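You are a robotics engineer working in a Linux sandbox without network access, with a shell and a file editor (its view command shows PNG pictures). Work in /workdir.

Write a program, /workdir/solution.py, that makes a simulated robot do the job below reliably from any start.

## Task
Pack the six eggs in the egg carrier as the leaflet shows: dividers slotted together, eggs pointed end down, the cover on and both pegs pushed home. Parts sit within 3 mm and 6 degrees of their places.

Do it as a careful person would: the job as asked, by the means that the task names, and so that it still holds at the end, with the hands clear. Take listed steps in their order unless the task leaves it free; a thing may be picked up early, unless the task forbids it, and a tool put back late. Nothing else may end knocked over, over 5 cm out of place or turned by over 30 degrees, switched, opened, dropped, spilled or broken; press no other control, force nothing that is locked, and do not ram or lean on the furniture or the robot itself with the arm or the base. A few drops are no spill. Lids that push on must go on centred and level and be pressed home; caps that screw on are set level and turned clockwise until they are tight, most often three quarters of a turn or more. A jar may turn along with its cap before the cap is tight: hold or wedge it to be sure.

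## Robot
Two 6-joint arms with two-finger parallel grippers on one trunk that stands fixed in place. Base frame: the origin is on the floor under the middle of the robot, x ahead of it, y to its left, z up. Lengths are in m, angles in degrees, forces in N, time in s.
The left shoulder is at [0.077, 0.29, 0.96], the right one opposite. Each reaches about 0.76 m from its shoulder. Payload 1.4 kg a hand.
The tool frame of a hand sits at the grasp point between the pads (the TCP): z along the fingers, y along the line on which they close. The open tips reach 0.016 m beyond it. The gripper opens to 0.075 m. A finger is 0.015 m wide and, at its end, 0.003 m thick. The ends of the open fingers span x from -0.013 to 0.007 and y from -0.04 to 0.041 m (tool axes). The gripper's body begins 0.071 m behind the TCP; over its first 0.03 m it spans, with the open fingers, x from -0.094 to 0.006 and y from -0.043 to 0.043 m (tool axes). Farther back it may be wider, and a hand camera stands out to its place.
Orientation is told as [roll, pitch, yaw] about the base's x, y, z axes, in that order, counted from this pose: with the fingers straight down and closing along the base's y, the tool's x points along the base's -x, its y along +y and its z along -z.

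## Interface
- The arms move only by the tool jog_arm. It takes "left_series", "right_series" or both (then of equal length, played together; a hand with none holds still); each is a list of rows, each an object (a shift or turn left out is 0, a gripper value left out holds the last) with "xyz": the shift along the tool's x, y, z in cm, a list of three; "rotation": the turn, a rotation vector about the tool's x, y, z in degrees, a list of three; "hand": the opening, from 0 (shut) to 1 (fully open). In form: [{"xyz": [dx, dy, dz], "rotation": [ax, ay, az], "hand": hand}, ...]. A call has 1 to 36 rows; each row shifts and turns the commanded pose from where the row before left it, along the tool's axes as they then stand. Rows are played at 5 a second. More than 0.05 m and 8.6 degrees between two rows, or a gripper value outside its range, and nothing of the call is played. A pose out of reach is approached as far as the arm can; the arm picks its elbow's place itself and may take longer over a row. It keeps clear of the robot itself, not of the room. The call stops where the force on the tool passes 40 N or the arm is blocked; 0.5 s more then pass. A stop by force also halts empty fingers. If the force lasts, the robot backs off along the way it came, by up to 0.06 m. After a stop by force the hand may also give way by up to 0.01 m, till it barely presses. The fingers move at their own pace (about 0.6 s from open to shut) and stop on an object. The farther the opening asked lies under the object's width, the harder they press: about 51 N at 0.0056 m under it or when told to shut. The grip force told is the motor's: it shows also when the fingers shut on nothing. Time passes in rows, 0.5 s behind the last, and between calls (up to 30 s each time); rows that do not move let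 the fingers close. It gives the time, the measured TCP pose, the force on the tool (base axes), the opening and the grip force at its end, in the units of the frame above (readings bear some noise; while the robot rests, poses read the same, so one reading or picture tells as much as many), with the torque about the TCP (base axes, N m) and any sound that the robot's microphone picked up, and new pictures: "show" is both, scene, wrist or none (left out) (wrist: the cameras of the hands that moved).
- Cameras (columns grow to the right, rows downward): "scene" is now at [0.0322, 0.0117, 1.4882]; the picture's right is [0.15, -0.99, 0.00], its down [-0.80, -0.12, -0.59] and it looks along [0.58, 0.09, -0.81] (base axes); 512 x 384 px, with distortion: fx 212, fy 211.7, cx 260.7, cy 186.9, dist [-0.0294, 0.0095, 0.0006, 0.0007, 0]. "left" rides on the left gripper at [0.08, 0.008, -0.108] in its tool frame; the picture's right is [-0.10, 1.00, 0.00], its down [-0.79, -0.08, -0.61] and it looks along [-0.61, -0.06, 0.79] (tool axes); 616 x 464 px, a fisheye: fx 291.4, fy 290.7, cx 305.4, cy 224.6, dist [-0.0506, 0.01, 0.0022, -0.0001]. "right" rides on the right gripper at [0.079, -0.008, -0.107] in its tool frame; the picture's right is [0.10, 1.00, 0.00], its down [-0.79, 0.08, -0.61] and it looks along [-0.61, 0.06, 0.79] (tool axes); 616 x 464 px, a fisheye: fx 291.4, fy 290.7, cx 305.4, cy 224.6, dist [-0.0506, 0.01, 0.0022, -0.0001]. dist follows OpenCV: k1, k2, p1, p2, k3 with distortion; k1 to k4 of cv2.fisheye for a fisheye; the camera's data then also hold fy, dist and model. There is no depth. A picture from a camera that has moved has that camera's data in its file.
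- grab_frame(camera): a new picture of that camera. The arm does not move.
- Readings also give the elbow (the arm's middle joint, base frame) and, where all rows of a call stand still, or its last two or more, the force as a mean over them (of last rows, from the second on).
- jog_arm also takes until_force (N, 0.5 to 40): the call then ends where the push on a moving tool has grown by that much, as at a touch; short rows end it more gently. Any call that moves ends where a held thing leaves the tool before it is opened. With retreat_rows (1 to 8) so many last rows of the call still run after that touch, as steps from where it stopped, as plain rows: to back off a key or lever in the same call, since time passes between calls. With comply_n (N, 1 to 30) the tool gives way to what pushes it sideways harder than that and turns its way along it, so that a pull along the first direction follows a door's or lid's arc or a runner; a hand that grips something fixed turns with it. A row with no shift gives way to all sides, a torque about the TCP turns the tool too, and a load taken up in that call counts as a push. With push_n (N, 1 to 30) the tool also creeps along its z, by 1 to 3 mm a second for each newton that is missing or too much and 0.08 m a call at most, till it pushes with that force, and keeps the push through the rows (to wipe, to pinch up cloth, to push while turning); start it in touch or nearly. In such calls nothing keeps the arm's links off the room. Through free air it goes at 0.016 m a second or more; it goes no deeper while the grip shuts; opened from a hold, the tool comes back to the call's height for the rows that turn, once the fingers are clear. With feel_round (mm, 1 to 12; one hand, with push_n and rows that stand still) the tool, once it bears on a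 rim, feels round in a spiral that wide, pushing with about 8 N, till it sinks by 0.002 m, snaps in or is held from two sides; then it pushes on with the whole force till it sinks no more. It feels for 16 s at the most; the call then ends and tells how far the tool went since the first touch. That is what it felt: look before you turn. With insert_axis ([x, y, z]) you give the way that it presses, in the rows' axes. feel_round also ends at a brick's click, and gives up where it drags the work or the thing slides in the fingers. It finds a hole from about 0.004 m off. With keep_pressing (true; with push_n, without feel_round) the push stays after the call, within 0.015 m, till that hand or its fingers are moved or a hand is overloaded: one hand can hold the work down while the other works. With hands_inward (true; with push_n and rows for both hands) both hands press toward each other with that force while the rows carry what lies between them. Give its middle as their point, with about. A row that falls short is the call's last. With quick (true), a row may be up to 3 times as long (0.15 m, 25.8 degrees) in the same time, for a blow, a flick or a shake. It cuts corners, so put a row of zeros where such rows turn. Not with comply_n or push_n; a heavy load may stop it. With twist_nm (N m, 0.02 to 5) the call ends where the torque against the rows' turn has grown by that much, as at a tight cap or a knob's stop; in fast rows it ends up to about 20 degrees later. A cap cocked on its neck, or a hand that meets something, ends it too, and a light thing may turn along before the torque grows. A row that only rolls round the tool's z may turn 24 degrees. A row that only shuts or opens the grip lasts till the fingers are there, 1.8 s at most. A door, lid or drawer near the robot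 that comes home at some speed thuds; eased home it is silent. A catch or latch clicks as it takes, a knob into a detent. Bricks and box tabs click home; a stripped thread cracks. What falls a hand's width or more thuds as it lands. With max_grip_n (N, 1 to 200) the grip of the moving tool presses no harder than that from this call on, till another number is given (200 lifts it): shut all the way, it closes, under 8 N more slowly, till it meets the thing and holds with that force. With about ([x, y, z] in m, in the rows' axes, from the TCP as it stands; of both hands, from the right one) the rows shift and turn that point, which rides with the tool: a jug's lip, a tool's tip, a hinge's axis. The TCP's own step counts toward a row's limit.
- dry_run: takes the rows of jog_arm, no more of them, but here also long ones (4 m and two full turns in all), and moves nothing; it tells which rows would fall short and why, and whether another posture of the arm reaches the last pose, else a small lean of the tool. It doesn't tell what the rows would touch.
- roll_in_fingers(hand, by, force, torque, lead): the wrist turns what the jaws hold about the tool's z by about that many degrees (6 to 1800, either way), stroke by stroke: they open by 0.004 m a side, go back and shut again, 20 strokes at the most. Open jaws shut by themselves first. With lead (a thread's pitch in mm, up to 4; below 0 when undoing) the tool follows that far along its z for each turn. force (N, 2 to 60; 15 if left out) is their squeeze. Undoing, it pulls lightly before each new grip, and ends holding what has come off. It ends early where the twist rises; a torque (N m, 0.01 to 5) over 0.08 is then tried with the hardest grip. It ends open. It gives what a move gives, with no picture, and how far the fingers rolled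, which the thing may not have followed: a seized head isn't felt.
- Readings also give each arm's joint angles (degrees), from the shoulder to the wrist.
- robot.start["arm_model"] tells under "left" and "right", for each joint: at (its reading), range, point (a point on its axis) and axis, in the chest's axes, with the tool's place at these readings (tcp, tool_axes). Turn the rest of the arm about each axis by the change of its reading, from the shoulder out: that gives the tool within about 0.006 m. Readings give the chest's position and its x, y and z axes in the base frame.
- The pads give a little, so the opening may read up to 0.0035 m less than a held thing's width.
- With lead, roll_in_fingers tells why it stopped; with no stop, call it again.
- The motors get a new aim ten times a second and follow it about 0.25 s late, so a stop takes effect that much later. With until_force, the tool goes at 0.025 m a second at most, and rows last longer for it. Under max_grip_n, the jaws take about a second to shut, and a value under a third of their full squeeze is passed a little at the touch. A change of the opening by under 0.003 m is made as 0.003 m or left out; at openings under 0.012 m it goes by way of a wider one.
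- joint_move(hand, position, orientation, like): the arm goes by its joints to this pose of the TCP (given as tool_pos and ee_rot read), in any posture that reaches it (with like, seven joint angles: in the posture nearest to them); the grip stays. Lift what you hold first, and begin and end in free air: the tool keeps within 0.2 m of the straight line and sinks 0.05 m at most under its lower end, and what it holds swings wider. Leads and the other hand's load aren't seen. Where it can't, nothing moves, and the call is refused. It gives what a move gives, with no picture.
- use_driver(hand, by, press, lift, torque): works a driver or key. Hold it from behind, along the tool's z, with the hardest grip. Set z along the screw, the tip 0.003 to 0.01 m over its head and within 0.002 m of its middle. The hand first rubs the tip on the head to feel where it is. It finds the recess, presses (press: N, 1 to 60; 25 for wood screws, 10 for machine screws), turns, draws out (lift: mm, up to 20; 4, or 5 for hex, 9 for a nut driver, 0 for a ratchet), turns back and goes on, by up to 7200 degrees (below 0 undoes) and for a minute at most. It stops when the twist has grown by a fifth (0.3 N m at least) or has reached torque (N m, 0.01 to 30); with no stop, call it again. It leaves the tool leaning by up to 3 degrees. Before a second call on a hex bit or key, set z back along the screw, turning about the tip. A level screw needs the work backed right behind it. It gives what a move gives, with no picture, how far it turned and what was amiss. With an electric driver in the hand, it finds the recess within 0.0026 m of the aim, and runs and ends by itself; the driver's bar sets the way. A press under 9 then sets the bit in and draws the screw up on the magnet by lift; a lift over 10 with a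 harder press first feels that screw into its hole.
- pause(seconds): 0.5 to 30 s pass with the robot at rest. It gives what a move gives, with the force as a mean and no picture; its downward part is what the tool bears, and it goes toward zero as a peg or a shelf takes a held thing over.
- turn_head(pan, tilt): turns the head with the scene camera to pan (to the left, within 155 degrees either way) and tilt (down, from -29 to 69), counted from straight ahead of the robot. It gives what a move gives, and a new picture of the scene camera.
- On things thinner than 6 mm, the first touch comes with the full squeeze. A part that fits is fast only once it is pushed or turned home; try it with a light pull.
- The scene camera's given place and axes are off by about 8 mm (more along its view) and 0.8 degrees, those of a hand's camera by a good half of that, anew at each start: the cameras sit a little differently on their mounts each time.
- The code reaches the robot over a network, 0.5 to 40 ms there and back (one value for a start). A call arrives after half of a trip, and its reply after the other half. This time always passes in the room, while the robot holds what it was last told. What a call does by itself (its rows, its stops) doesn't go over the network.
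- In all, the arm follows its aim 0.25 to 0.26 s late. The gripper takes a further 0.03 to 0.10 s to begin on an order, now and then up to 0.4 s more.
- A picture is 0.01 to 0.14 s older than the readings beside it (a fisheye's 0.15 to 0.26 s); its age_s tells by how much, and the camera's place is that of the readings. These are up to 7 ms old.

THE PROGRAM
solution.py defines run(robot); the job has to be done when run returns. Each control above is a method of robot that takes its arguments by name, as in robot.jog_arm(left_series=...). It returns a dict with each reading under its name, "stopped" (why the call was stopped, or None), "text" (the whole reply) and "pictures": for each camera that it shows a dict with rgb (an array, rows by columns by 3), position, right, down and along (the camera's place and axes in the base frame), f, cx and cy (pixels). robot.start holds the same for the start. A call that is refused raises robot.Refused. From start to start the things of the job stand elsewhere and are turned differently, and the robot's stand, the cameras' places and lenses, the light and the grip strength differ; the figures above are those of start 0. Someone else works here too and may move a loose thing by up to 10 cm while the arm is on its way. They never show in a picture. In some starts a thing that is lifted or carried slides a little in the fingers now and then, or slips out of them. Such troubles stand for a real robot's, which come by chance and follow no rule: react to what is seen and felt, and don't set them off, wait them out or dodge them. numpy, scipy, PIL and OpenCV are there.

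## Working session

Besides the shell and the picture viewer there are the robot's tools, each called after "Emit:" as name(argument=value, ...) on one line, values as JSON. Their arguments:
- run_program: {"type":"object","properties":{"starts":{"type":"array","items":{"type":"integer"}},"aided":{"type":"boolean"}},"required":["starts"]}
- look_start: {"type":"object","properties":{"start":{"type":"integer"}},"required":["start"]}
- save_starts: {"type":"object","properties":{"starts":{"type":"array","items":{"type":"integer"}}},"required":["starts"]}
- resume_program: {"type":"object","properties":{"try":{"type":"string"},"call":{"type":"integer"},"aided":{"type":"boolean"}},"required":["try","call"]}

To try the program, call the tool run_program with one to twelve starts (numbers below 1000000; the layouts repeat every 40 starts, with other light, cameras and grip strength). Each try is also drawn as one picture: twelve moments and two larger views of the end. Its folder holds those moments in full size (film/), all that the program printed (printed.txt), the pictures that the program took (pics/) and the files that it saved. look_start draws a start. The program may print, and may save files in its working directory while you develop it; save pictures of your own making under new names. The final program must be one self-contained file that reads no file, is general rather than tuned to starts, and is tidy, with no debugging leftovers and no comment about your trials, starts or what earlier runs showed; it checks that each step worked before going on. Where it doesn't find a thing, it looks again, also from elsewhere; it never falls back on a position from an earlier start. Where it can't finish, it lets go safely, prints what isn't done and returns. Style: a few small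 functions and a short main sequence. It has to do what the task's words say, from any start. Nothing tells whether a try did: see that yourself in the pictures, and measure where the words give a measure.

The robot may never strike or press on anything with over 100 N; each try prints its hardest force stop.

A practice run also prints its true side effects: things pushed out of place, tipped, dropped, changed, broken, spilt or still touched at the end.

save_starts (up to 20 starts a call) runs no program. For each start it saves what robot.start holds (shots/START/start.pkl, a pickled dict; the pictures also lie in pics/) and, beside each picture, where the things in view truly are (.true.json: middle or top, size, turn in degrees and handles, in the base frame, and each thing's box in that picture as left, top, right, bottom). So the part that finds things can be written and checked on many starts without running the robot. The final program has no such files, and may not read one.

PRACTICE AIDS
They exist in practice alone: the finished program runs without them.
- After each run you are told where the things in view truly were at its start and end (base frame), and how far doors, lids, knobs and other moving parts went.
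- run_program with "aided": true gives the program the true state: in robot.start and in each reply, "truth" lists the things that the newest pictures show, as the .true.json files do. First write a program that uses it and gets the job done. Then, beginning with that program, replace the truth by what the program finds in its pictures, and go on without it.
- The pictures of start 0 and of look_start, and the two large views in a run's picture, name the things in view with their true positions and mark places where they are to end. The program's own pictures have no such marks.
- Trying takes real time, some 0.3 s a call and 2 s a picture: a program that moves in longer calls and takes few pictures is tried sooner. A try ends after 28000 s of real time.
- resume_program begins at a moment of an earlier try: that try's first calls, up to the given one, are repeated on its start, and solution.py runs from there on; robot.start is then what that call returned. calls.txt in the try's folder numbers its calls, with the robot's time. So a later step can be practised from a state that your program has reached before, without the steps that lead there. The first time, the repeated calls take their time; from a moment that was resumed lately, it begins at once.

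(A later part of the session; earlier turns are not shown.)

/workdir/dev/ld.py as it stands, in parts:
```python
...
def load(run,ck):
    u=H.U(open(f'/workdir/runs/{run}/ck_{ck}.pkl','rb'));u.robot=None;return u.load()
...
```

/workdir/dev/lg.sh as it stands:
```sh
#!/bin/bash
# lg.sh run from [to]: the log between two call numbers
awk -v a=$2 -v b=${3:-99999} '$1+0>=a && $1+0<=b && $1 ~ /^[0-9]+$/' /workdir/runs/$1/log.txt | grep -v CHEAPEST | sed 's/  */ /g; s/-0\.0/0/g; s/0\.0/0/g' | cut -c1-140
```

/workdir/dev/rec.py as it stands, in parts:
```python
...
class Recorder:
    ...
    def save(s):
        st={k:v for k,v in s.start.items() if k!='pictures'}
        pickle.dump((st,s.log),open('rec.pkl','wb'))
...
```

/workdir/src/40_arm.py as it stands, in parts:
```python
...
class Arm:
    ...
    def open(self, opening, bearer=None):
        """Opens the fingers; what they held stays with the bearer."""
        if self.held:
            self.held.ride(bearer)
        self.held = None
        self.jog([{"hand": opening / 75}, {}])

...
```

```bash
cd /workdir && dev/lg.sh 019_start4 335; python3 - <<'E'
import pickle
st,log=pickle.load(open('runs/019_start4/rec.pkl','rb'))
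prev=None
for i,(n,k,d) in enumerate(log):
    if i>300:
        s=[(t['name'][:5],t['centre'],t['yaw'],t['tilt']) for t in d.get('truth') or [] if 'carrier'==t['name'][-7:] or 'short' in t['name']]
        if s!=prev:print(i+1,d.get('left_width'),s)
        prev=s
E
```

```text
 337 see l carrier 0.90 moved [0 -0.2 -0.4 0.1 -0.2 -0.1]
 337 => divider [30.8 0.2 21.0] ypr [90 0.4 0] grip [11.8 -0.2 28.7] F [-2.5 1.1 2.9]
 346 slide l 7 calls way [0 0 45.0] err [-0.8 0.5 -0.7 0.1 0 0] lead [1.0 -1.7 6.0]
 349 see l carrier 0.92 moved [-0.8 -0.4 0.6 -0.1 0.2 0.1]
 349 see r divider 0.88 moved [-1.7 0.4 -0.5 0.1 0 0]
 349 => divider [30.8 -1.6 20.8] ypr [89.9 0.3 -0.4] F [0.3 -0.3 -0.9]
 349 APPROVE divider
 349 CHECKPOINT 4
 349 ##### divider 3 of 3
 349 TAKE divider
 350 travel r [260 -320 990] q [ -5. -15. 115. 71. 1. 4.]
 351 travel l [647.6 430.7 827.5] q [ 9. 62. 51. 45. -4. -99.]
 353 see l rack 0.74 moved [0.3 1.9 -0.9 0 0.2 0.3]
 360 slide l 7 calls way [6.2 2.9 -32.4] err [0.4 1.0 -0.3 -0.3 -0.1 0.3] lead [0.8 0.4 -3.0]
 362 see l rack 0.65 moved [-0.3 0.1 0.9 -0.1 0.4 0]
 367 slide l 5 calls way [3.9 -0.4 -20.8] err [0 0.1 0.5 0 0 0.1] lead [1.6 0.2 -1.8]
 369 see l rack 0.58 moved [0.3 -1.5 0.1 -0.1 0.2 -0.3]
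 376 slide l 7 calls way [0.2 -1.8 -0.7] err [1.0 0.1 1.1 0.2 -0.3 0] lead [-2.1 -2.9 -6.0]
 378 see l rack 0.60 moved [-0.1 -1.4 -0.5 0 0.5 -0.1]
 385 slide l 7 calls way [-0.7 -1.6 -1.9] err [0.8 0.8 2.0 0.2 -0.3 0] lead [-5.7 -7.9 -12.0]
 387 see l rack 0.63 moved [-0.2 -0.7 -0.2 -0.2 0.3 -0.1]
 388 shut l 4.2
 401 slide l 13 calls way [-2.5 0 13.5] err [-1.7 -0.8 0.9 0.1 0.5 0] lead [1.6 -14.7 -7.3]
 402 shut l 2.1
 402 PUT
 403 FAILED in travel : the left arm was stopped: stopped in row 29 (left hand): the held thing left the tool; the commanded pose is now the
 403 RECOVER
 412 slide l 7 calls way [0 0 45.0] err [-0.7 0 -0.7 0.1 0.1 0] lead [0.2 -0.4 4.1]
 412 REFIND divider
 413 travel l [355.7 165.2 1010.9] q [-23. 7. 90. 69. -10. -33.]
 416 travel l [338.3 108.3 1010.9] q [-35. 10. 87. 70. 10. 35.]
 418 RECOVER
 418 RECOVER
 418 RECOVER
302 0.0019 [('egg c', [0.399, 0.084, 0.791], -89.0, 0), ('short', [0.4, 0.053, 0.797], 0.0, 6), ('short', [0.66, 0.44, 0.76], -90.0, 0)]
303 0.0019 [('egg c', [0.399, 0.084, 0.791], -89.0, 0), ('short', [0.4, 0.053, 0.796], 0.0, 6), ('short', [0.66, 0.44, 0.76], -90.0, 0)]
304 0.0019 [('egg c', [0.399, 0.084, 0.791], -89.0, 0), ('short', [0.4, 0.053, 0.795], 0.0, 6), ('short', [0.66, 0.44, 0.76], -90.0, 0)]
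305 0.0019 [('egg c', [0.399, 0.084, 0.791], -89.0, 0), ('short', [0.4, 0.053, 0.794], 0.0, 6), ('short', [0.66, 0.44, 0.76], -90.0, 0)]
308 0.0019 [('egg c', [0.399, 0.084, 0.791], -90.0, 0), ('short', [0.4, 0.053, 0.796], 0.0, 6), ('short', [0.66, 0.44, 0.76], -90.0, 0)]
312 0.0019 [('egg c', [0.399, 0.084, 0.791], -90.0, 0), ('short', [0.4, 0.054, 0.794], 0.0, 4), ('short', [0.66, 0.44, 0.76], -90.0, 0)]
313 0.0019 [('egg c', [0.399, 0.084, 0.791], -90.0, 0), ('short', [0.4, 0.054, 0.792], 0.0, 3), ('short', [0.66, 0.44, 0.76], -90.0, 0)]
314 0.0019 [('egg c', [0.399, 0.084, 0.791], -90.0, 0), ('short', [0.399, 0.053, 0.789], 1.0, 1), ('short', [0.66, 0.44, 0.76], -90.0, 0)]
315 0.0019 [('egg c', [0.399, 0.084, 0.791], -90.0, 0), ('short', [0.399, 0.053, 0.788], 1.0, 1), ('short', [0.66, 0.44, 0.76], -90.0, 0)]
316 0.0019 [('egg c', [0.399, 0.084, 0.791], -90.0, 0), ('short', [0.4, 0.053, 0.792], 0.0, 1), ('short', [0.66, 0.44, 0.76], -90.0, 0)]
318 0.0019 [('egg c', [0.399, 0.084, 0.791], -89.0, 0), ('short', [0.4, 0.054, 0.791], 1.0, 1), ('short', [0.66, 0.44, 0.76], -90.0, 0)]
319 0.0019 [('egg c', [0.399, 0.084, 0.791], -89.0, 0), ('short', [0.4, 0.054, 0.79], 1.0, 1), ('short', [0.66, 0.44, 0.76], -90.0, 0)]
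320 0.0019 [('egg c', [0.399, 0.084, 0.791], -89.0, 0), ('short', [0.4, 0.054, 0.788], 0.0, 1), ('short', [0.66, 0.44, 0.76], -90.0, 0)]
324 0.0019 [('egg c', [0.399, 0.084, 0.791], -89.0, 0), ('short', [0.4, 0.054, 0.786], 0.0, 1), ('short', [0.66, 0.44, 0.76], -90.0, 0)]
325 0.0019 [('egg c', [0.399, 0.084, 0.791], -89.0, 0), ('short', [0.4, 0.054, 0.78], 1.0, 1), ('short', [0.66, 0.44, 0.76], -90.0, 0)]
326 0.0019 [('egg c', [0.399, 0.084, 0.791], -89.0, 0), ('short', [0.399, 0.054, 0.777], 1.0, 1), ('short', [0.66, 0.44, 0.76], -90.0, 0)]
327 0.0019 [('egg c', [0.399, 0.084, 0.791], -89.0, 0), ('short', [0.399, 0.054, 0.774], 1.0, 1), ('short', [0.66, 0.44, 0.76], -90.0, 0)]
328 0.0019 [('egg c', [0.399, 0.084, 0.791], -89.0, 0), ('short', [0.4, 0.054, 0.772], 0.0, 1), ('short', [0.66, 0.44, 0.76], -90.0, 0)]
329 0.0019 [('egg c', [0.399, 0.084, 0.791], -90.0, 0), ('short', [0.4, 0.054, 0.772], 0.0, 1), ('short', [0.66, 0.44, 0.76], -90.0, 0)]
330 0.0019 [('egg c', [0.399, 0.084, 0.791], -90.0, 0), ('short', [0.399, 0.054, 0.772], 0.0, 1), ('short', [0.66, 0.44, 0.76], -90.0, 0)]
339 0.0139 [('egg c', [0.399, 0.084, 0.791], -90.0, 0), ('short', [0.399, 0.054, 0.772], 0.0, 0), ('short', [0.66, 0.44, 0.76], -90.0, 0)]
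388 0.0042 [('egg c', [0.399, 0.084, 0.791], -90.0, 0), ('short', [0.399, 0.054, 0.772], 0.0, 0), ('short', [0.659, 0.44, 0.76], -90.0, 10)]
392 0.0042 [('egg c', [0.399, 0.084, 0.791], -90.0, 0), ('short', [0.399, 0.054, 0.772], 0.0, 0), ('short', [0.659, 0.44, 0.76], -90.0, 11)]
393 0.0042 [('egg c', [0.399, 0.084, 0.791], -90.0, 0), ('short', [0.399, 0.054, 0.772], 0.0, 0), ('short', [0.658, 0.44, 0.76], -90.0, 11)]
394 0.0042 [('egg c', [0.399, 0.084, 0.791], -90.0, 0), ('short', [0.399, 0.054, 0.772], 0.0, 0), ('short', [0.658, 0.439, 0.76], -90.0, 11)]
395 0.0034 [('egg c', [0.399, 0.084, 0.791], -90.0, 0), ('short', [0.399, 0.054, 0.772], 0.0, 0), ('short', [0.657, 0.441, 0.767], -92.0, 15)]
396 0.0036 [('egg c', [0.399, 0.084, 0.791], -90.0, 0), ('short', [0.399, 0.054, 0.772], 0.0, 0), ('short', [0.656, 0.442, 0.769], -93.0, 17)]
397 0.0027 [('egg c', [0.399, 0.084, 0.791], -90.0, 0), ('short', [0.399, 0.054, 0.772], 0.0, 0), ('short', [0.656, 0.443, 0.771], -93.0, 19)]
399 0.0025 [('egg c', [0.399, 0.084, 0.791], -90.0, 0), ('short', [0.399, 0.054, 0.772], 0.0, 0), ('short', [0.656, 0.442, 0.771], -93.0, 18)]
400 0.0025 [('egg c', [0.399, 0.084, 0.791], -90.0, 0), ('short', [0.399, 0.054, 0.772], 0.0, 0), ('short', [0.656, 0.441, 0.769], -92.0, 17)]
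401 0.0025 [('egg c', [0.399, 0.084, 0.791], -90.0, 0), ('short', [0.399, 0.054, 0.772], 0.0, 0), ('short', [0.657, 0.44, 0.766], -92.0, 15)]
403 0.0 [('egg c', [0.353, 0.064, 0.791], -68.0, 0), ('short', [0.365, 0.035, 0.772], 22.0, 0), ('short', [0.406, 0.181, 0.772], 17.0, 88)]
```

View /workdir/runs/019_start4/film.png

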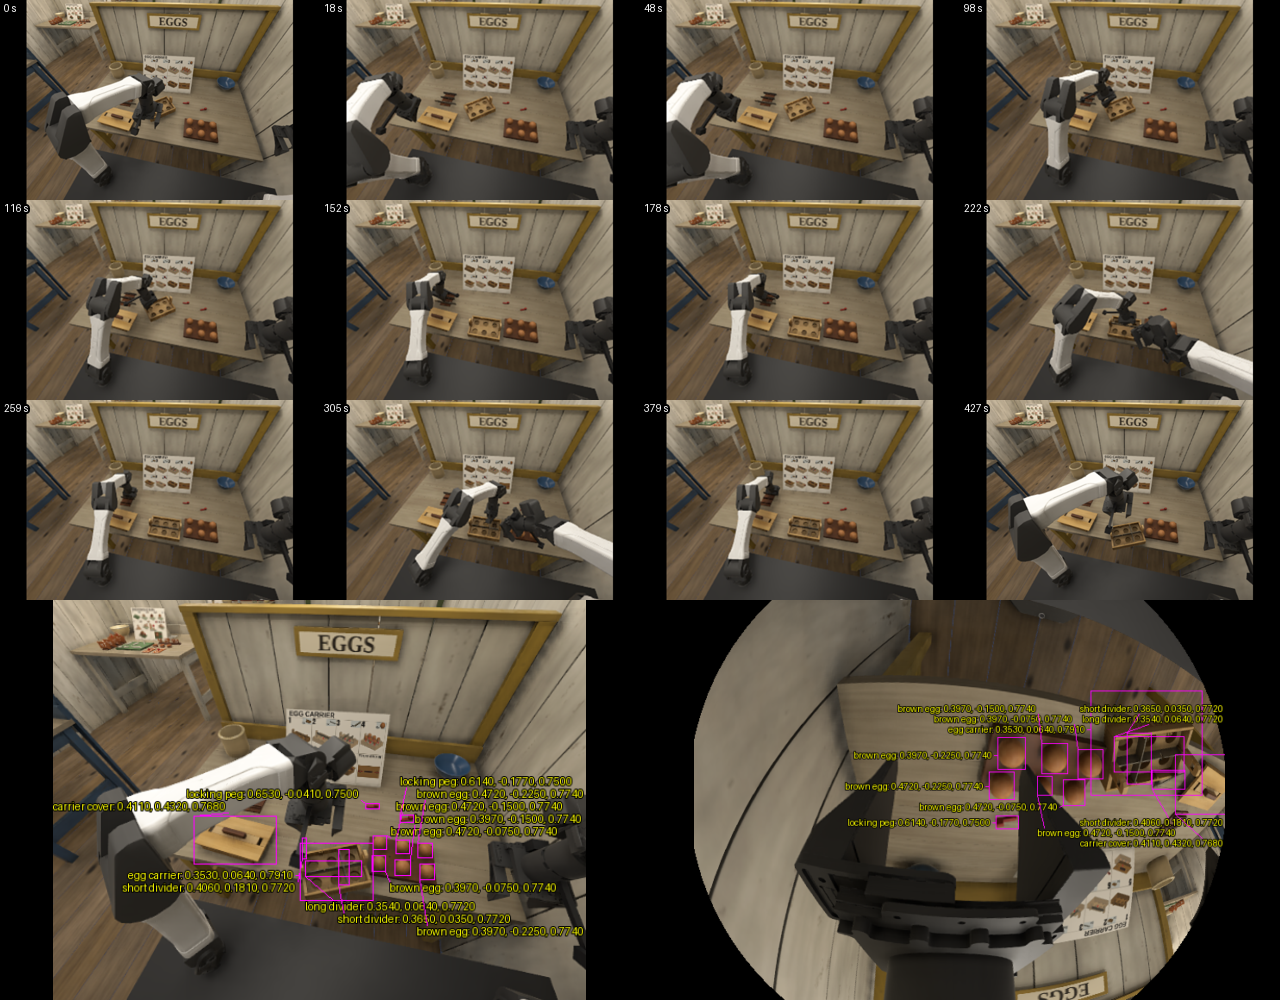

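```bash
cd /workdir && dev/lg.sh 019_start6 205 256 | cut -c1-120; dev/lg.sh 019_start4 215 262 | cut -c1-120; python3 - <<'E'
from PIL import Image
import glob
fs=[glob.glob(f'runs/019_start4/dbg/{n:04d}_l*')[0] for n in (353,369,387)]+sorted(f for f in glob.glob('runs/019_start6/dbg/*') if 205<int(f.split('/')[-1][:4])<257)
fs=fs[:3]+fs[-6:]
ims=[Image.open(f) for f in fs];w,h=ims[0].size;W=Image.new('RGB',(w*3,h*3))
for i,m in enumerate(ims):W.paste(m,((i%3)*w,(i//3)*h))
W.save('pics/m.png')
E
```

```text
 211 slide l 7 calls way [0 0 45.0] err [-0.1 -0.4 -0.9 -0.1 0 -0.1] lead [1.1 -1.3 4.2]
 214 see l carrier 0.93 moved [-0.2 -0.6 0.9 -0.1 0 0]
 214 see r divider 0.74 moved [0.2 -2.4 -0.6 0 -0.1 -0.2]
 214 => divider [-3.2 -0.3 21.0] ypr [-0.1 0 0.1] F [0.1 0 -0.3]
 214 APPROVE divider
 214 CHECKPOINT 3
 214 ##### divider 2 of 3
 214 TAKE divider
 215 travel r [260 -320 990] q [ -6. -14. 114. 71. 3. 5.]
 216 travel l [602.1 382.2 827.0] q [ 3. 64. 43. 65. -0. -95.]
 218 see l rack 0.66 moved [2.7 1.3 -1.1 0.3 -1.2 0.1]
 225 slide l 7 calls way [1.8 2.2 -34.2] err [0.2 0.7 0 -0.1 0 0] lead [-1.1 0.1 -2.8]
 227 see l rack 0.70 moved [0.4 -1.1 0.1 0.2 -0.8 0]
 238 slide l 11 calls way [2.5 -1.2 -20.2] err [0.4 -0.6 -1.1 -0.3 0.2 0] lead [0.1 -1.0 -1.4]
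 240 see l rack 0.68 moved [0 -1.4 -0.2 0.2 -0.1 -0.2]
 241 shut l 7.3
 250 slide l 9 calls way [-1.4 0.1 13.9] err [-0.2 -0.2 0.5 -0.1 0.3 0.1] lead [-0.8 0.4 -3.5]
 251 shut l 0
 251 PUT
 252 travel l [411.1 60.9 840.2] q [-30. 58. 52. 78. -2. 27.]
 253 travel r [337.0 -39.0 917.0] q [ 36. -2. 133. 3. 21. 16.]
 256 see l carrier 0.91 moved [-3.3 2.3 -0.4 0.2 0.3 -0.1]
 256 see r divider 0.22 moved [-14.2 0.2 3.4 0 2.4 0]
 256 FAILED in inspect : the divider is not where it was
 256 RECOVER
 215 see l carrier 0.93 moved [-0.2 -0.6 0.8 0 0 -0.2]
 215 see r divider 0.82 moved [-0.1 4.3 -0.3 0 -0.1 -0.1]
 215 => divider [-5.0 0.4 20.8] ypr [-180 0 0.1] F [0 1.0 -1.1]
 215 APPROVE divider
 215 CHECKPOINT 3
 215 ##### divider 2 of 3
 215 TAKE divider
 216 travel r [260 -320 990] q [ -4. -15. 115. 71. 0. 4.]
 217 travel l [602.7 432.3 829.5] q [ 10. 63. 43. 63. -3. -100.]
 219 see l rack 0.69 moved [2.2 1.0 -1.4 0.2 -1.3 0.1]
 231 slide l 12 calls way [3.3 1.7 -30.6] err [-0.4 -0.3 -0.4 0 0.3 0] lead [2.5 -1.0 5.4]
 233 see l rack 0.69 moved [0.9 -2.4 0.2 0.1 -0.7 -0.2]
 244 slide l 11 calls way [3.3 -2.4 -20.7] err [-1.3 0 -3.8 -0.2 0.2 -0.1] lead [-0.2 -1.3 -0.6]
 246 see l rack 0.67 moved [-0.4 0.5 0.2 0.1 0 -0.1]
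 252 slide l 6 calls way [0.9 1.0 4.2] err [-0.2 -0.2 0.5 0.2 0.1 -0.2] lead [2.3 -1.8 5.0]
 254 see l rack 0.67 moved [0 -0.1 0 0.1 -0.1 0]
 255 shut l 2.3
```

View /workdir/pics/m.png

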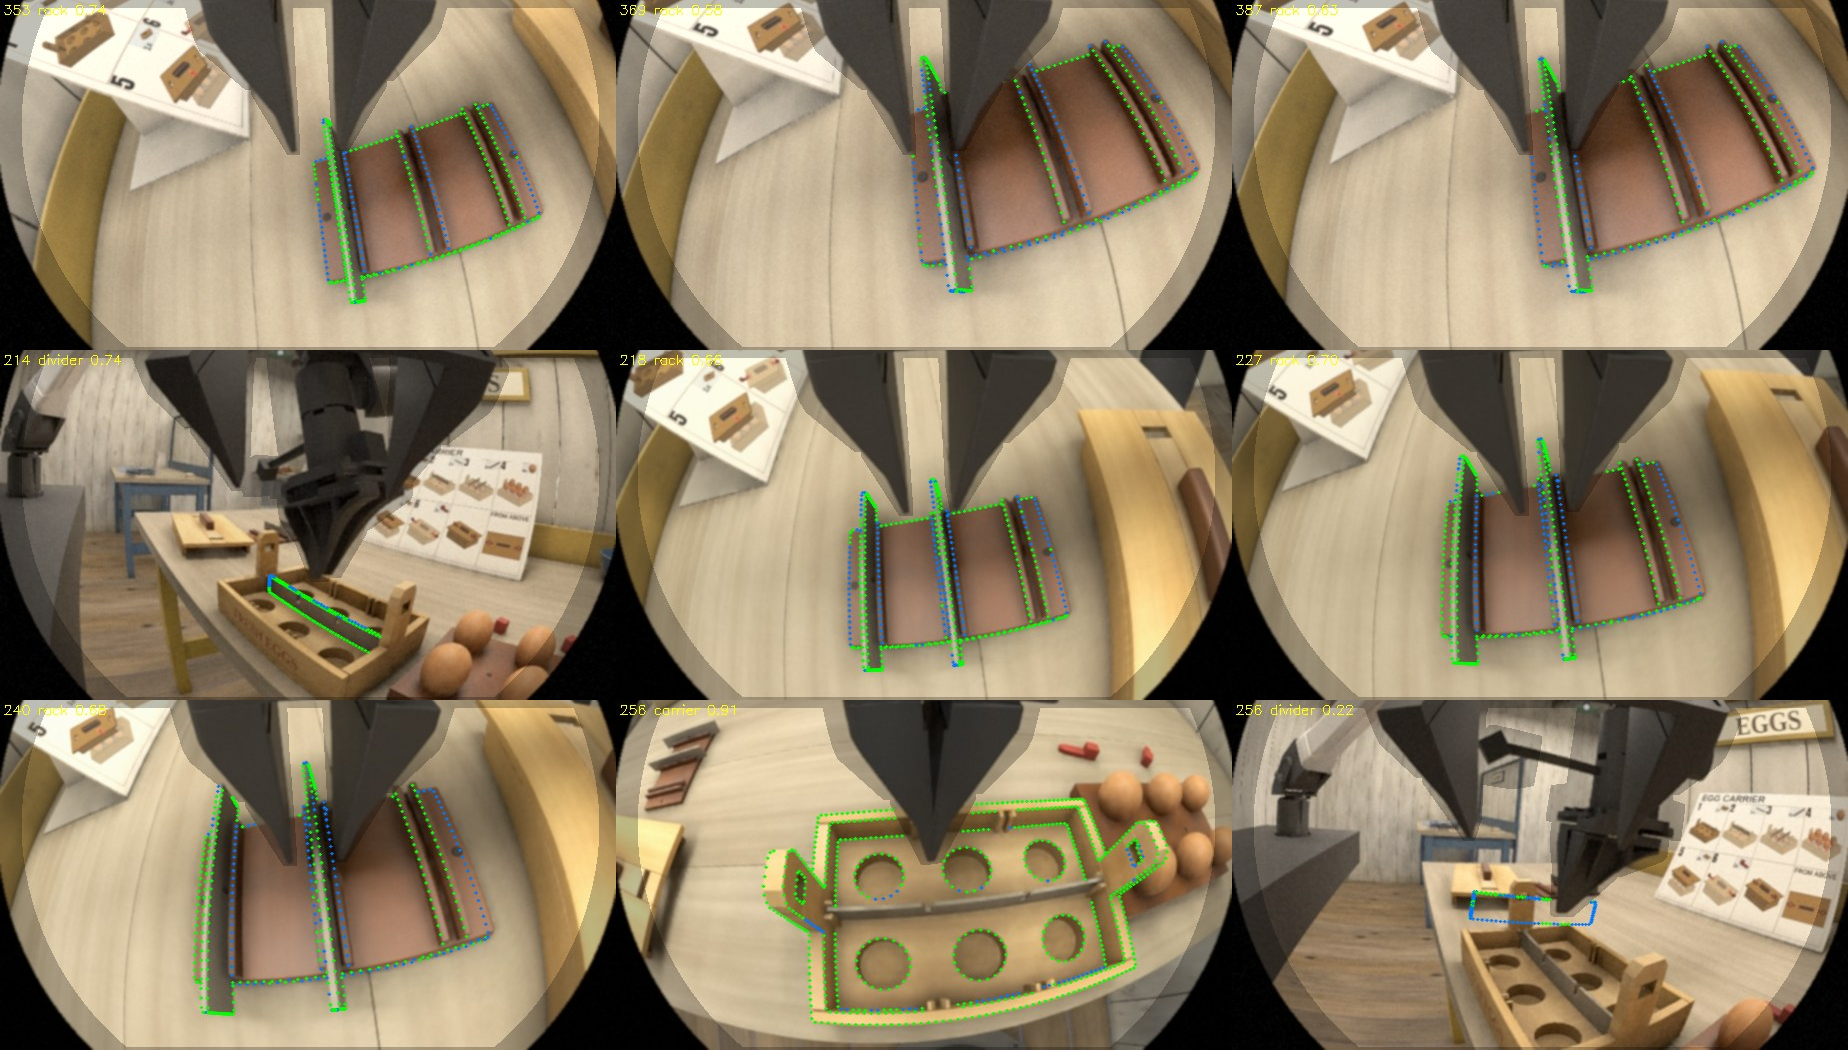

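```bash
cd /workdir; ls; wc -l src/*.py dev/*.py
```

```text
dev
pics
runs
shots
solution.py
src
start0
tab.py
   117 src/10_geometry.py
   220 src/20_shapes.py
   309 src/30_vision.py
   112 src/40_arm.py
   143 src/50_cell.py
   151 src/60_survey.py
   190 src/70_handling.py
   199 src/80_steps.py
    36 src/90_main.py
    20 dev/an1.py
    40 dev/an2.py
    20 dev/an3.py
    34 dev/an4.py
    18 dev/an5.py
    13 dev/an6.py
    33 dev/an7.py
    34 dev/an8.py
    38 dev/an9.py
    26 dev/ba.py
    18 dev/ba2.py
    44 dev/ba3.py
    24 dev/ba4.py
    15 dev/ba5.py
    26 dev/col.py
    13 dev/col_hyst.py
    13 dev/col_survey.py
    13 dev/dbg.py
    13 dev/deck.py
    39 dev/ex.py
    74 dev/harness.py
     9 dev/job.py
     9 dev/job_grip.py
    35 dev/kin.py
    13 dev/ld.py
    40 dev/lib.py
    64 dev/meas1.py
    62 dev/meas2.py
    69 dev/meas3.py
    23 dev/meas4.py
    55 dev/meas5.py
    31 dev/meas6.py
    18 dev/mont.py
    10 dev/pg.py
    15 dev/pg2.py
    12 dev/plot.py
    33 dev/rec.py
    14 dev/rect.py
     4 dev/sub.py
    12 dev/t1.py
    22 dev/t2.py
     9 dev/t3.py
    13 dev/t4.py
    30 dev/t5.py
    17 dev/t6.py
    13 dev/t7.py
    23 dev/t8.py
    13 dev/t9.py
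    16 dev/tr.py
     8 dev/truth.py
    56 dev/vis.py
  2793 total
```

```bash
cd /workdir; cat src/10_geometry.py src/20_shapes.py
```

```text
"""Packs six eggs in the egg carrier: dividers, eggs, cover, pegs.

Lengths are in mm and angles in degrees. A pose is a 4 x 4 matrix in the base frame.
"""
from itertools import product

import cv2
import numpy as np
from scipy.optimize import least_squares
from scipy.spatial.transform import Rotation

TABLE = 740.0


class Failed(Exception):
    """A step that could not be done."""


# ---------------------------------------------------------------- poses

def shift(x=0.0, y=0.0, z=0.0):
    """Pose(s) shifted by x, y, z."""
    offset = np.stack(np.broadcast_arrays(x, y, z), -1)
    pose = np.tile(np.eye(4), offset.shape[:-1] + (1, 1))
    pose[..., :3, 3] = offset
    return pose


def turn(axis, angle):
    """Pose(s) turned about the axis "x", "y" or "z"."""
    i, j = {"x": (1, 2), "y": (2, 0), "z": (0, 1)}[axis]
    angle = np.radians(angle)
    pose = np.tile(np.eye(4), angle.shape + (1, 1))
    pose[..., i, i] = pose[..., j, j] = np.cos(angle)
    pose[..., j, i], pose[..., i, j] = np.sin(angle), -np.sin(angle)
    return pose


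def to_pose(step):
    """Pose of a shift and a rotation vector."""
    pose = shift(*step[:3])
    pose[:3, :3] = Rotation.from_rotvec(step[3:], degrees=True).as_matrix()
    return pose


def to_step(pose):
    """Shift and rotation vector of a pose."""
    return np.r_[pose[:3, 3], Rotation.from_matrix(pose[:3, :3]).as_rotvec(degrees=True)]


def nudged(pose, step):
    """The pose shifted and turned in place by a step that is given in base axes."""
    result = to_pose(np.r_[0, 0, 0, step[3:]]) @ pose
    result[:3, 3] = pose[:3, 3] + step[:3]
    return result


def between(a, b):
    """The step(s) that nudge pose(s) a into pose(s) b."""
    turned = Rotation.from_matrix((b @ inv(a))[..., :3, :3]).as_rotvec(degrees=True)
    return np.concatenate([b[..., :3, 3] - a[..., :3, 3], turned], -1)


def apply(pose, points):
    """Points carried by pose(s)."""
    return points @ np.swapaxes(pose[..., :3, :3], -1, -2) + pose[..., None, :3, 3]


def heading(pose):
    return np.degrees(np.arctan2(pose[..., 1, 0], pose[..., 0, 0]))


def flat(x, y, yaw=0.0, height=0.0):
    """Pose(s) lying level on the table."""
    return shift(x, y, TABLE + height) @ turn("z", yaw)


inv, norm = np.linalg.inv, np.linalg.norm
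DOWN = turn("y", 180.0)


# ---------------------------------------------------------------- kinematics

UPPER_ARM, FOREARM, WRIST, TOOL = 264.0, (245.0, 60.0), 74.0, shift(44.0, 0.0, 166.5)


def links(root, q):
    """Poses of the elbow, the wrist and the tool for joints q = (pan, shoulder, elbow, pitch, roll, spin)."""
    pan, shoulder, elbow, pitch, roll, spin = np.moveaxis(q, -1, 0)
    a = shift(*root) @ turn("z", pan) @ shift(20.0) @ turn("y", shoulder) @ shift(z=UPPER_ARM)
    b = a @ turn("y", elbow - 90) @ shift(FOREARM[0], 0.0, FOREARM[1])
    c = b @ turn("y", pitch - 90) @ shift(z=-WRIST) @ turn("x", roll) @ turn("z", spin) @ DOWN @ TOOL
    return a, b, c


def forward(root, q):
    return links(root, q)[2]


def inverse(root, tool):
    """Joints for tool pose(s), and the reach that is left (below 0: too far, the arm stops short)."""
    wrist = tool @ inv(DOWN @ TOOL)
    x, y, z = np.moveaxis(wrist[..., :3, 3] - root, -1, 0)
    pan = np.degrees(np.arctan2(y, x))
    local = turn("z", -pan) @ wrist
    lean = np.arctan2(local[..., 0, 2], local[..., 2, 2])
    roll = np.arcsin(np.clip(-local[..., 1, 2], -1, 1))
    spin = np.arctan2(local[..., 1, 0], local[..., 1, 1])
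    out, up = np.hypot(x, y) - 20 + WRIST * np.sin(lean), z + WRIST * np.cos(lean)
    fore, crank = np.hypot(*FOREARM), np.arctan2(*FOREARM[::-1])
    spare = UPPER_ARM + fore - np.hypot(out, up)
    span = np.minimum(np.hypot(out, up), UPPER_ARM + fore - 3)
    bend = np.arccos(np.clip((span ** 2 - UPPER_ARM ** 2 - fore ** 2) / (2 * UPPER_ARM * fore), -1, 1))
    shoulder = np.arccos(np.clip(up / span, -1, 1)) - np.arctan2(fore * np.sin(bend), UPPER_ARM + fore * np.cos(bend))
    elbow = bend + crank
    angles = np.degrees([shoulder, elbow, lean + np.pi - shoulder - elbow, roll, spin])
    return np.stack([pan, *angles], -1), spare


# ---------------------------------------------------------------- shapes

# Mean and spread of (log red/green, log green/blue, log green), relative to the table top.
COLOURS = {
    "wood": ((0.14, 0.26, -0.3), (0.065, 0.11, 0.9)),
    "egg": ((0.29, 0.27, -0.4), (0.07, 0.10, 0.7)),
    "red": ((0.75, 0.0, -1.0), (0.25, 0.20, 1.0)),
    "brown": ((0.27, 0.04, -1.0), (0.12, 0.11, 0.6)),
    "dark": ((0.05, -0.04, -1.1), (0.30, 0.14, 0.55)),
}


def along(line, spacing):
    """Evenly spaced points on a polyline, and its direction at each."""
    points, directions = [], []
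    for a, b in zip(np.array(line[:-1], float), np.array(line[1:], float)):
        count = max(1, round(norm(b - a) / spacing))
        points.append(a + (np.arange(count)[:, None] + 0.5) / count * (b - a))
        directions.append(np.tile((b - a) / norm(b - a), (count, 1)))
    return np.concatenate(points), np.concatenate(directions)


def mirrored(items, signs=((1, 1), (1, -1), (-1, 1), (-1, -1))):
    """Polylines or boxes (pairs of corners) together with their mirror images in x and y."""
    return [np.array(item, float) * (sx, sy, 1) for item in items for sx, sy in signs]


def circle(x, y, z, radius):
    return [(x + radius * np.cos(a), y + radius * np.sin(a), z) for a in np.linspace(0, 2 * np.pi, 21)]


def block(x, y, bottom, top):
    """The edges of one quarter of a centred box."""
    return [[(0, y, z), (x, y, z), (x, 0, z)] for z in (bottom, top)] + [[(x, y, bottom), (x, y, top)]]


class Shape:
    """A part's edges, and boxes that fill it. The origin is the middle of its underside."""

    rounding = 0.0

    def __init__(self, colour, lines, boxes, spacing=4.0, symmetry=180):
        self.colour, self.lines, self.symmetry = colour, lines, symmetry
        self.points, self.directions = map(np.concatenate, zip(*(along(line, spacing) for line in lines)))
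        self.boxes = np.unique(np.sort(np.array(boxes, float), axis=1), axis=0)
        self.middle = (self.points.min(0) + self.points.max(0)) / 2
        self.radius = norm(self.points[:, :2], axis=1).max()

    def edges(self, eye):
        return self.points, self.directions


class EggShape:
    """An egg standing on its pointed end; its only edge is its outline."""

    colour, symmetry, rounding, radius, middle = "egg", 0, 21.5, 21.5, np.array([0.0, 0.0, 29.0])
    boxes = np.array([[(0.0, 0.0, 23.0), (0.0, 0.0, 34.5)]])

    def __init__(self):
        polar, around = np.arccos(np.linspace(-0.999, 0.999, 3000)), np.arange(3000) * np.pi * (3 - 5 ** 0.5)
        self.points = self.surface(polar, around)
        normals = np.cross(self.surface(polar, around + 1e-4) - self.points,
                           self.surface(polar + 1e-4, around) - self.points)
        self.normals = normals / norm(normals, axis=1, keepdims=True)

    @staticmethod
    def surface(polar, around):
        radius = 21.45 * np.sin(polar) ** 0.87 * (1 - 0.08 * np.cos(polar))
        return np.stack([radius * np.cos(around), radius * np.sin(around), 28 * (1 - np.cos(polar))], -1)

    def edges(self, eye):
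        rays = (self.points - eye) / norm(self.points - eye, axis=1, keepdims=True)
        grazing = np.abs((rays * self.normals).sum(1)) < 0.03
        return self.points[grazing], np.cross(self.normals[grazing], rays[grazing])


class PegShape(Shape):
    """A peg with its tip along x. The head's edges are rounded, so where they show depends on the eye."""

    centre, half, fillet = np.array([-16.0, 0.0, 10.0]), np.array([9.0, 7.0, 10.0]), 2.2

    def __init__(self):
        (x, y, z), inset = self.half - self.fillet, self.half - 0.3 * self.fillet
        shank = [[(-7, 6.1, height), (18, 6.1, height), (25, 3.5, height), (25, 0, height)] for height in (0, 7)]
        lines = [line + self.centre for line in mirrored(block(x, y, -z, z))] + mirrored(shank, ((1, 1), (1, -1)))
        boxes = [(self.centre - inset, self.centre + inset), ((-8, -6, 0), (18, 6, 7)), ((18, -3.5, 0), (25, 3.5, 7))]
        super().__init__("red", lines, boxes, 2.0, 360)

    def edges(self, eye):
        outward = np.sign(self.points - self.centre) * (1 - np.abs(self.directions)) / 2 ** 0.5
        grazing = np.cross(self.directions, self.points - eye)
        grazing /= norm(grazing, axis=1, keepdims=True)
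        lean = (grazing * outward).sum(1, keepdims=True)
        bulge = np.where(np.abs(lean) > 0.707, grazing * np.sign(lean), outward)
        return self.points + self.fillet * bulge * (self.points[:, :1] < -7), self.directions


def divider_shape(half):
    ends = [[(half, 1.5, z), (half, 1.5, 23.5 - z)] for z in (1.5, 3)]
    return Shape("dark", mirrored(block(half, 1.5, 0, 23.5) + ends), [((-half, -1.5, 0), (half, 1.5, 23.5))])


def closed_shape(cover):
    """The carrier with the cover on it; the cover's pose is relative to the carrier."""
    return Shape("wood", CARRIER.lines + [apply(cover, line) for line in COVER.lines],
                 [*CARRIER.boxes, *apply(cover, COVER.boxes), ((-93, -62.5, 20), (93, 62.5, 71))])


def rack_shape(slots):
    """The rack with the dividers that still stand in the given slots."""
    lines, boxes = mirrored(block(45, 70, 0, 8)), [((-45, -70, 0), (45, 70, 8))]
    for index, (shape, place) in enumerate(RACK_SLOTS):
        y = place[1, 3]
        lines += [[(-45, y + side, 17), (45, y + side, 17)] for side in (-5.5, 5.5)]
        boxes += [((-45, y - 5.5, 0), (45, y + 5.5, 17))]
        if index in slots:
            lines += [apply(place, line) for line in shape.lines]
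            boxes += list(apply(place, shape.boxes))
    return Shape("dark", lines, boxes, symmetry=360)


EGG_SEAT = 6.0
CUPS = [(x, y) for x in (-62, 0, 62) for y in (-31, 31)]
CARRIER = Shape(
    "wood",
    mirrored([[(0, 69.2, 44), (102.4, 69.2, 44), (102.4, 14, 44)], [(0, 69.2, 0), (102.4, 69.2, 0), (102.4, 0, 0)],
              [(102.4, 69.2, 0), (102.4, 69.2, 44)], [(38, 62.1, 44), (93.1, 62.1, 44), (93.1, 14, 44)],
              [(38, 62, 20), (93, 62, 20), (93, 8, 20)]] + [[(0, 62.1, z), (24, 62.1, z)] for z in (20, 44)]
             + [[(x, 14, 44), (x, 14, 96), (x, 9, 102), (x, 0, 102)] for x in (93, 103)]
             + [[(x, 0, 77.3), (x, 7, 77.3), (x, 7, 88.4), (x, 0, 88.4)] for x in (93, 103)])
    + [circle(x, y, 20, 17.5) for x, y in CUPS],
    mirrored([((-102.4, -69.2, 0), (102.4, 69.2, 20)), ((-102.4, 62, 0), (102.4, 69.2, 44)),
              ((93, -69.2, 0), (102.4, 69.2, 44)), ((93, -14, 44), (103, 14, 77.3)), ((93, 7, 44), (103, 14, 96)),
              ((93, -9, 88.4), (103, 9, 102))]))
COVER = Shape(
    "wood",
    mirrored(block(126, 70, 27, 34) + block(44.3, 8, 34, 55.5)
             + [[(91.5, 0, 34), (91.5, 15.5, 34), (104.5, 15.5, 34), (104.5, 0, 34)],
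                [(0, 70, 0), (103, 70, 0), (103, 70, 27)]]),
    mirrored([((-126, -70, 27), (126, 70, 34)), ((-44.3, -8, 34), (44.3, 8, 55.5)), ((-103, 62, 0), (103, 70, 27))]))
TRAY = Shape("brown", mirrored(block(110, 70, 0, 15)), [((-110, -70, 0), (110, 70, 15))])
DECK = Shape("dark", mirrored(block(163, 400, 700, 864)), [((-163, -400, 700), (163, 400, 864))])
EGG, PEG, LONG, SHORT = EggShape(), PegShape(), divider_shape(92), divider_shape(61)
RACK_SLOTS = [(LONG, shift(0, -50, 8)), (SHORT, shift(0, 0, 8)), (SHORT, shift(0, 50, 8))]

# Where the parts belong, relative to the carrier.
DIVIDER_SEATS = [shift(z=20.0), shift(31, 0, 20) @ turn("z", 90.0), shift(-31, 0, 20) @ turn("z", 90.0)]
EGG_SEATS = [shift(x, y, EGG_SEAT) for x, y in CUPS]
COVER_SEAT = shift(z=44.0)
PEG_SEATS = [shift(96, 0, 78) @ turn("z", 180.0), shift(-96, 0, 78)]

# A finger's outer front edge and inner rear edge in the tool frame, with y counted from its pad.
FINGER_FRONT = [(6, 3.1, 14.5), (6, 5.4, 2), (6, 7.6, -11), (6, 14.7, -28), (6, 21.4, -44)]
FINGER_REAR = [(-7.1, 0.3, 14.5), (-15.4, 0.2, 5), (-24.6, 0.6, -5), (-33.6, 1.3, -15), (-42.7, 1.9, -25)]


def finger_surface(sections):
    """Points on a stretch of finger whose cross sections are given as (z, x of the rear edge, thickness)."""
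    rings = [[(6, 0, z), (6, thick, z), (rear, thick, z), (rear, 0, z)]
             for z, rear, thick in [sections[0], *along(sections, 7.5)[0]]]
    return np.concatenate([np.r_[ring, along(ring[1:3], 9)[0], along(ring[2:], 9)[0]] for ring in rings])


BLADE = finger_surface([(15.6, -8.5, 3), (14.5, -8.5, 3.1), (2, -18.2, 5.4), (-11, -30, 7.6), (-28, -45.5, 14.7)])
HEEL = finger_surface([(-28, -46, 15.5), (-36, -55, 20), (-43, -70, 23), (-47.5, -93, 28), (-70, -93, 28)])


def finger(points, width, sign):
    return (np.asarray(points, float) + (0, width / 2, 0)) * (1, sign, 1)


def fingers(width):
    return [finger(part, width, sign) for part in (BLADE, HEEL) for sign in (1, -1)]


class Thing:
    """A part. It stands on the table, or moves with its bearer: a hand or another part."""

    def __init__(self, name, shape, pose, bearer=None):
        self.name, self.shape, self.bearer, self.local = name, shape, bearer, pose
        self.original, self.seated, self.taken_from = self, False, None

    @property
    def pose(self):
        return self.local if self.bearer is None else self.bearer.pose @ self.local

    @pose.setter
    def pose(self, pose):
        self.local = pose if self.bearer is None else inv(self.bearer.pose) @ pose

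    def ride(self, bearer):
        pose, self.bearer = self.pose, bearer
        self.pose = pose

    def copy(self, move=np.eye(4)):
        """A stand-in to try out another pose with."""
        twin = Thing(self.name, self.shape, move @ self.pose)
        twin.original = self.original
        return twin

    @property
    def middle(self):
        return apply(self.pose, self.shape.middle[None])[0]

    def distance(self, points):
        """How far each point is from the part."""
        local = apply(inv(self.pose), points)[..., None, :]
        outside = np.maximum(self.shape.boxes[:, 0] - local, local - self.shape.boxes[:, 1])
        return (norm(np.maximum(outside, 0), axis=-1) + np.minimum(outside.max(-1), 0)).min(-1) - self.shape.rounding

    def hides(self, points, eye):
        """Which points cannot be seen from the eye for this part."""
        local, eye = apply(inv(self.pose), points)[:, None], apply(inv(self.pose), eye[None])
        grow = 0.95 * self.shape.rounding - 0.2
        near = (self.shape.boxes[:, 0] - grow - local) / (eye - local + 1e-9)
        far = (self.shape.boxes[:, 1] + grow - local) / (eye - local + 1e-9)
        enter, leave = np.minimum(near, far).max(2), np.maximum(near, far).min(2)
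        return ((enter < leave) & (leave > 0) & (enter < 1)).any(1)
```

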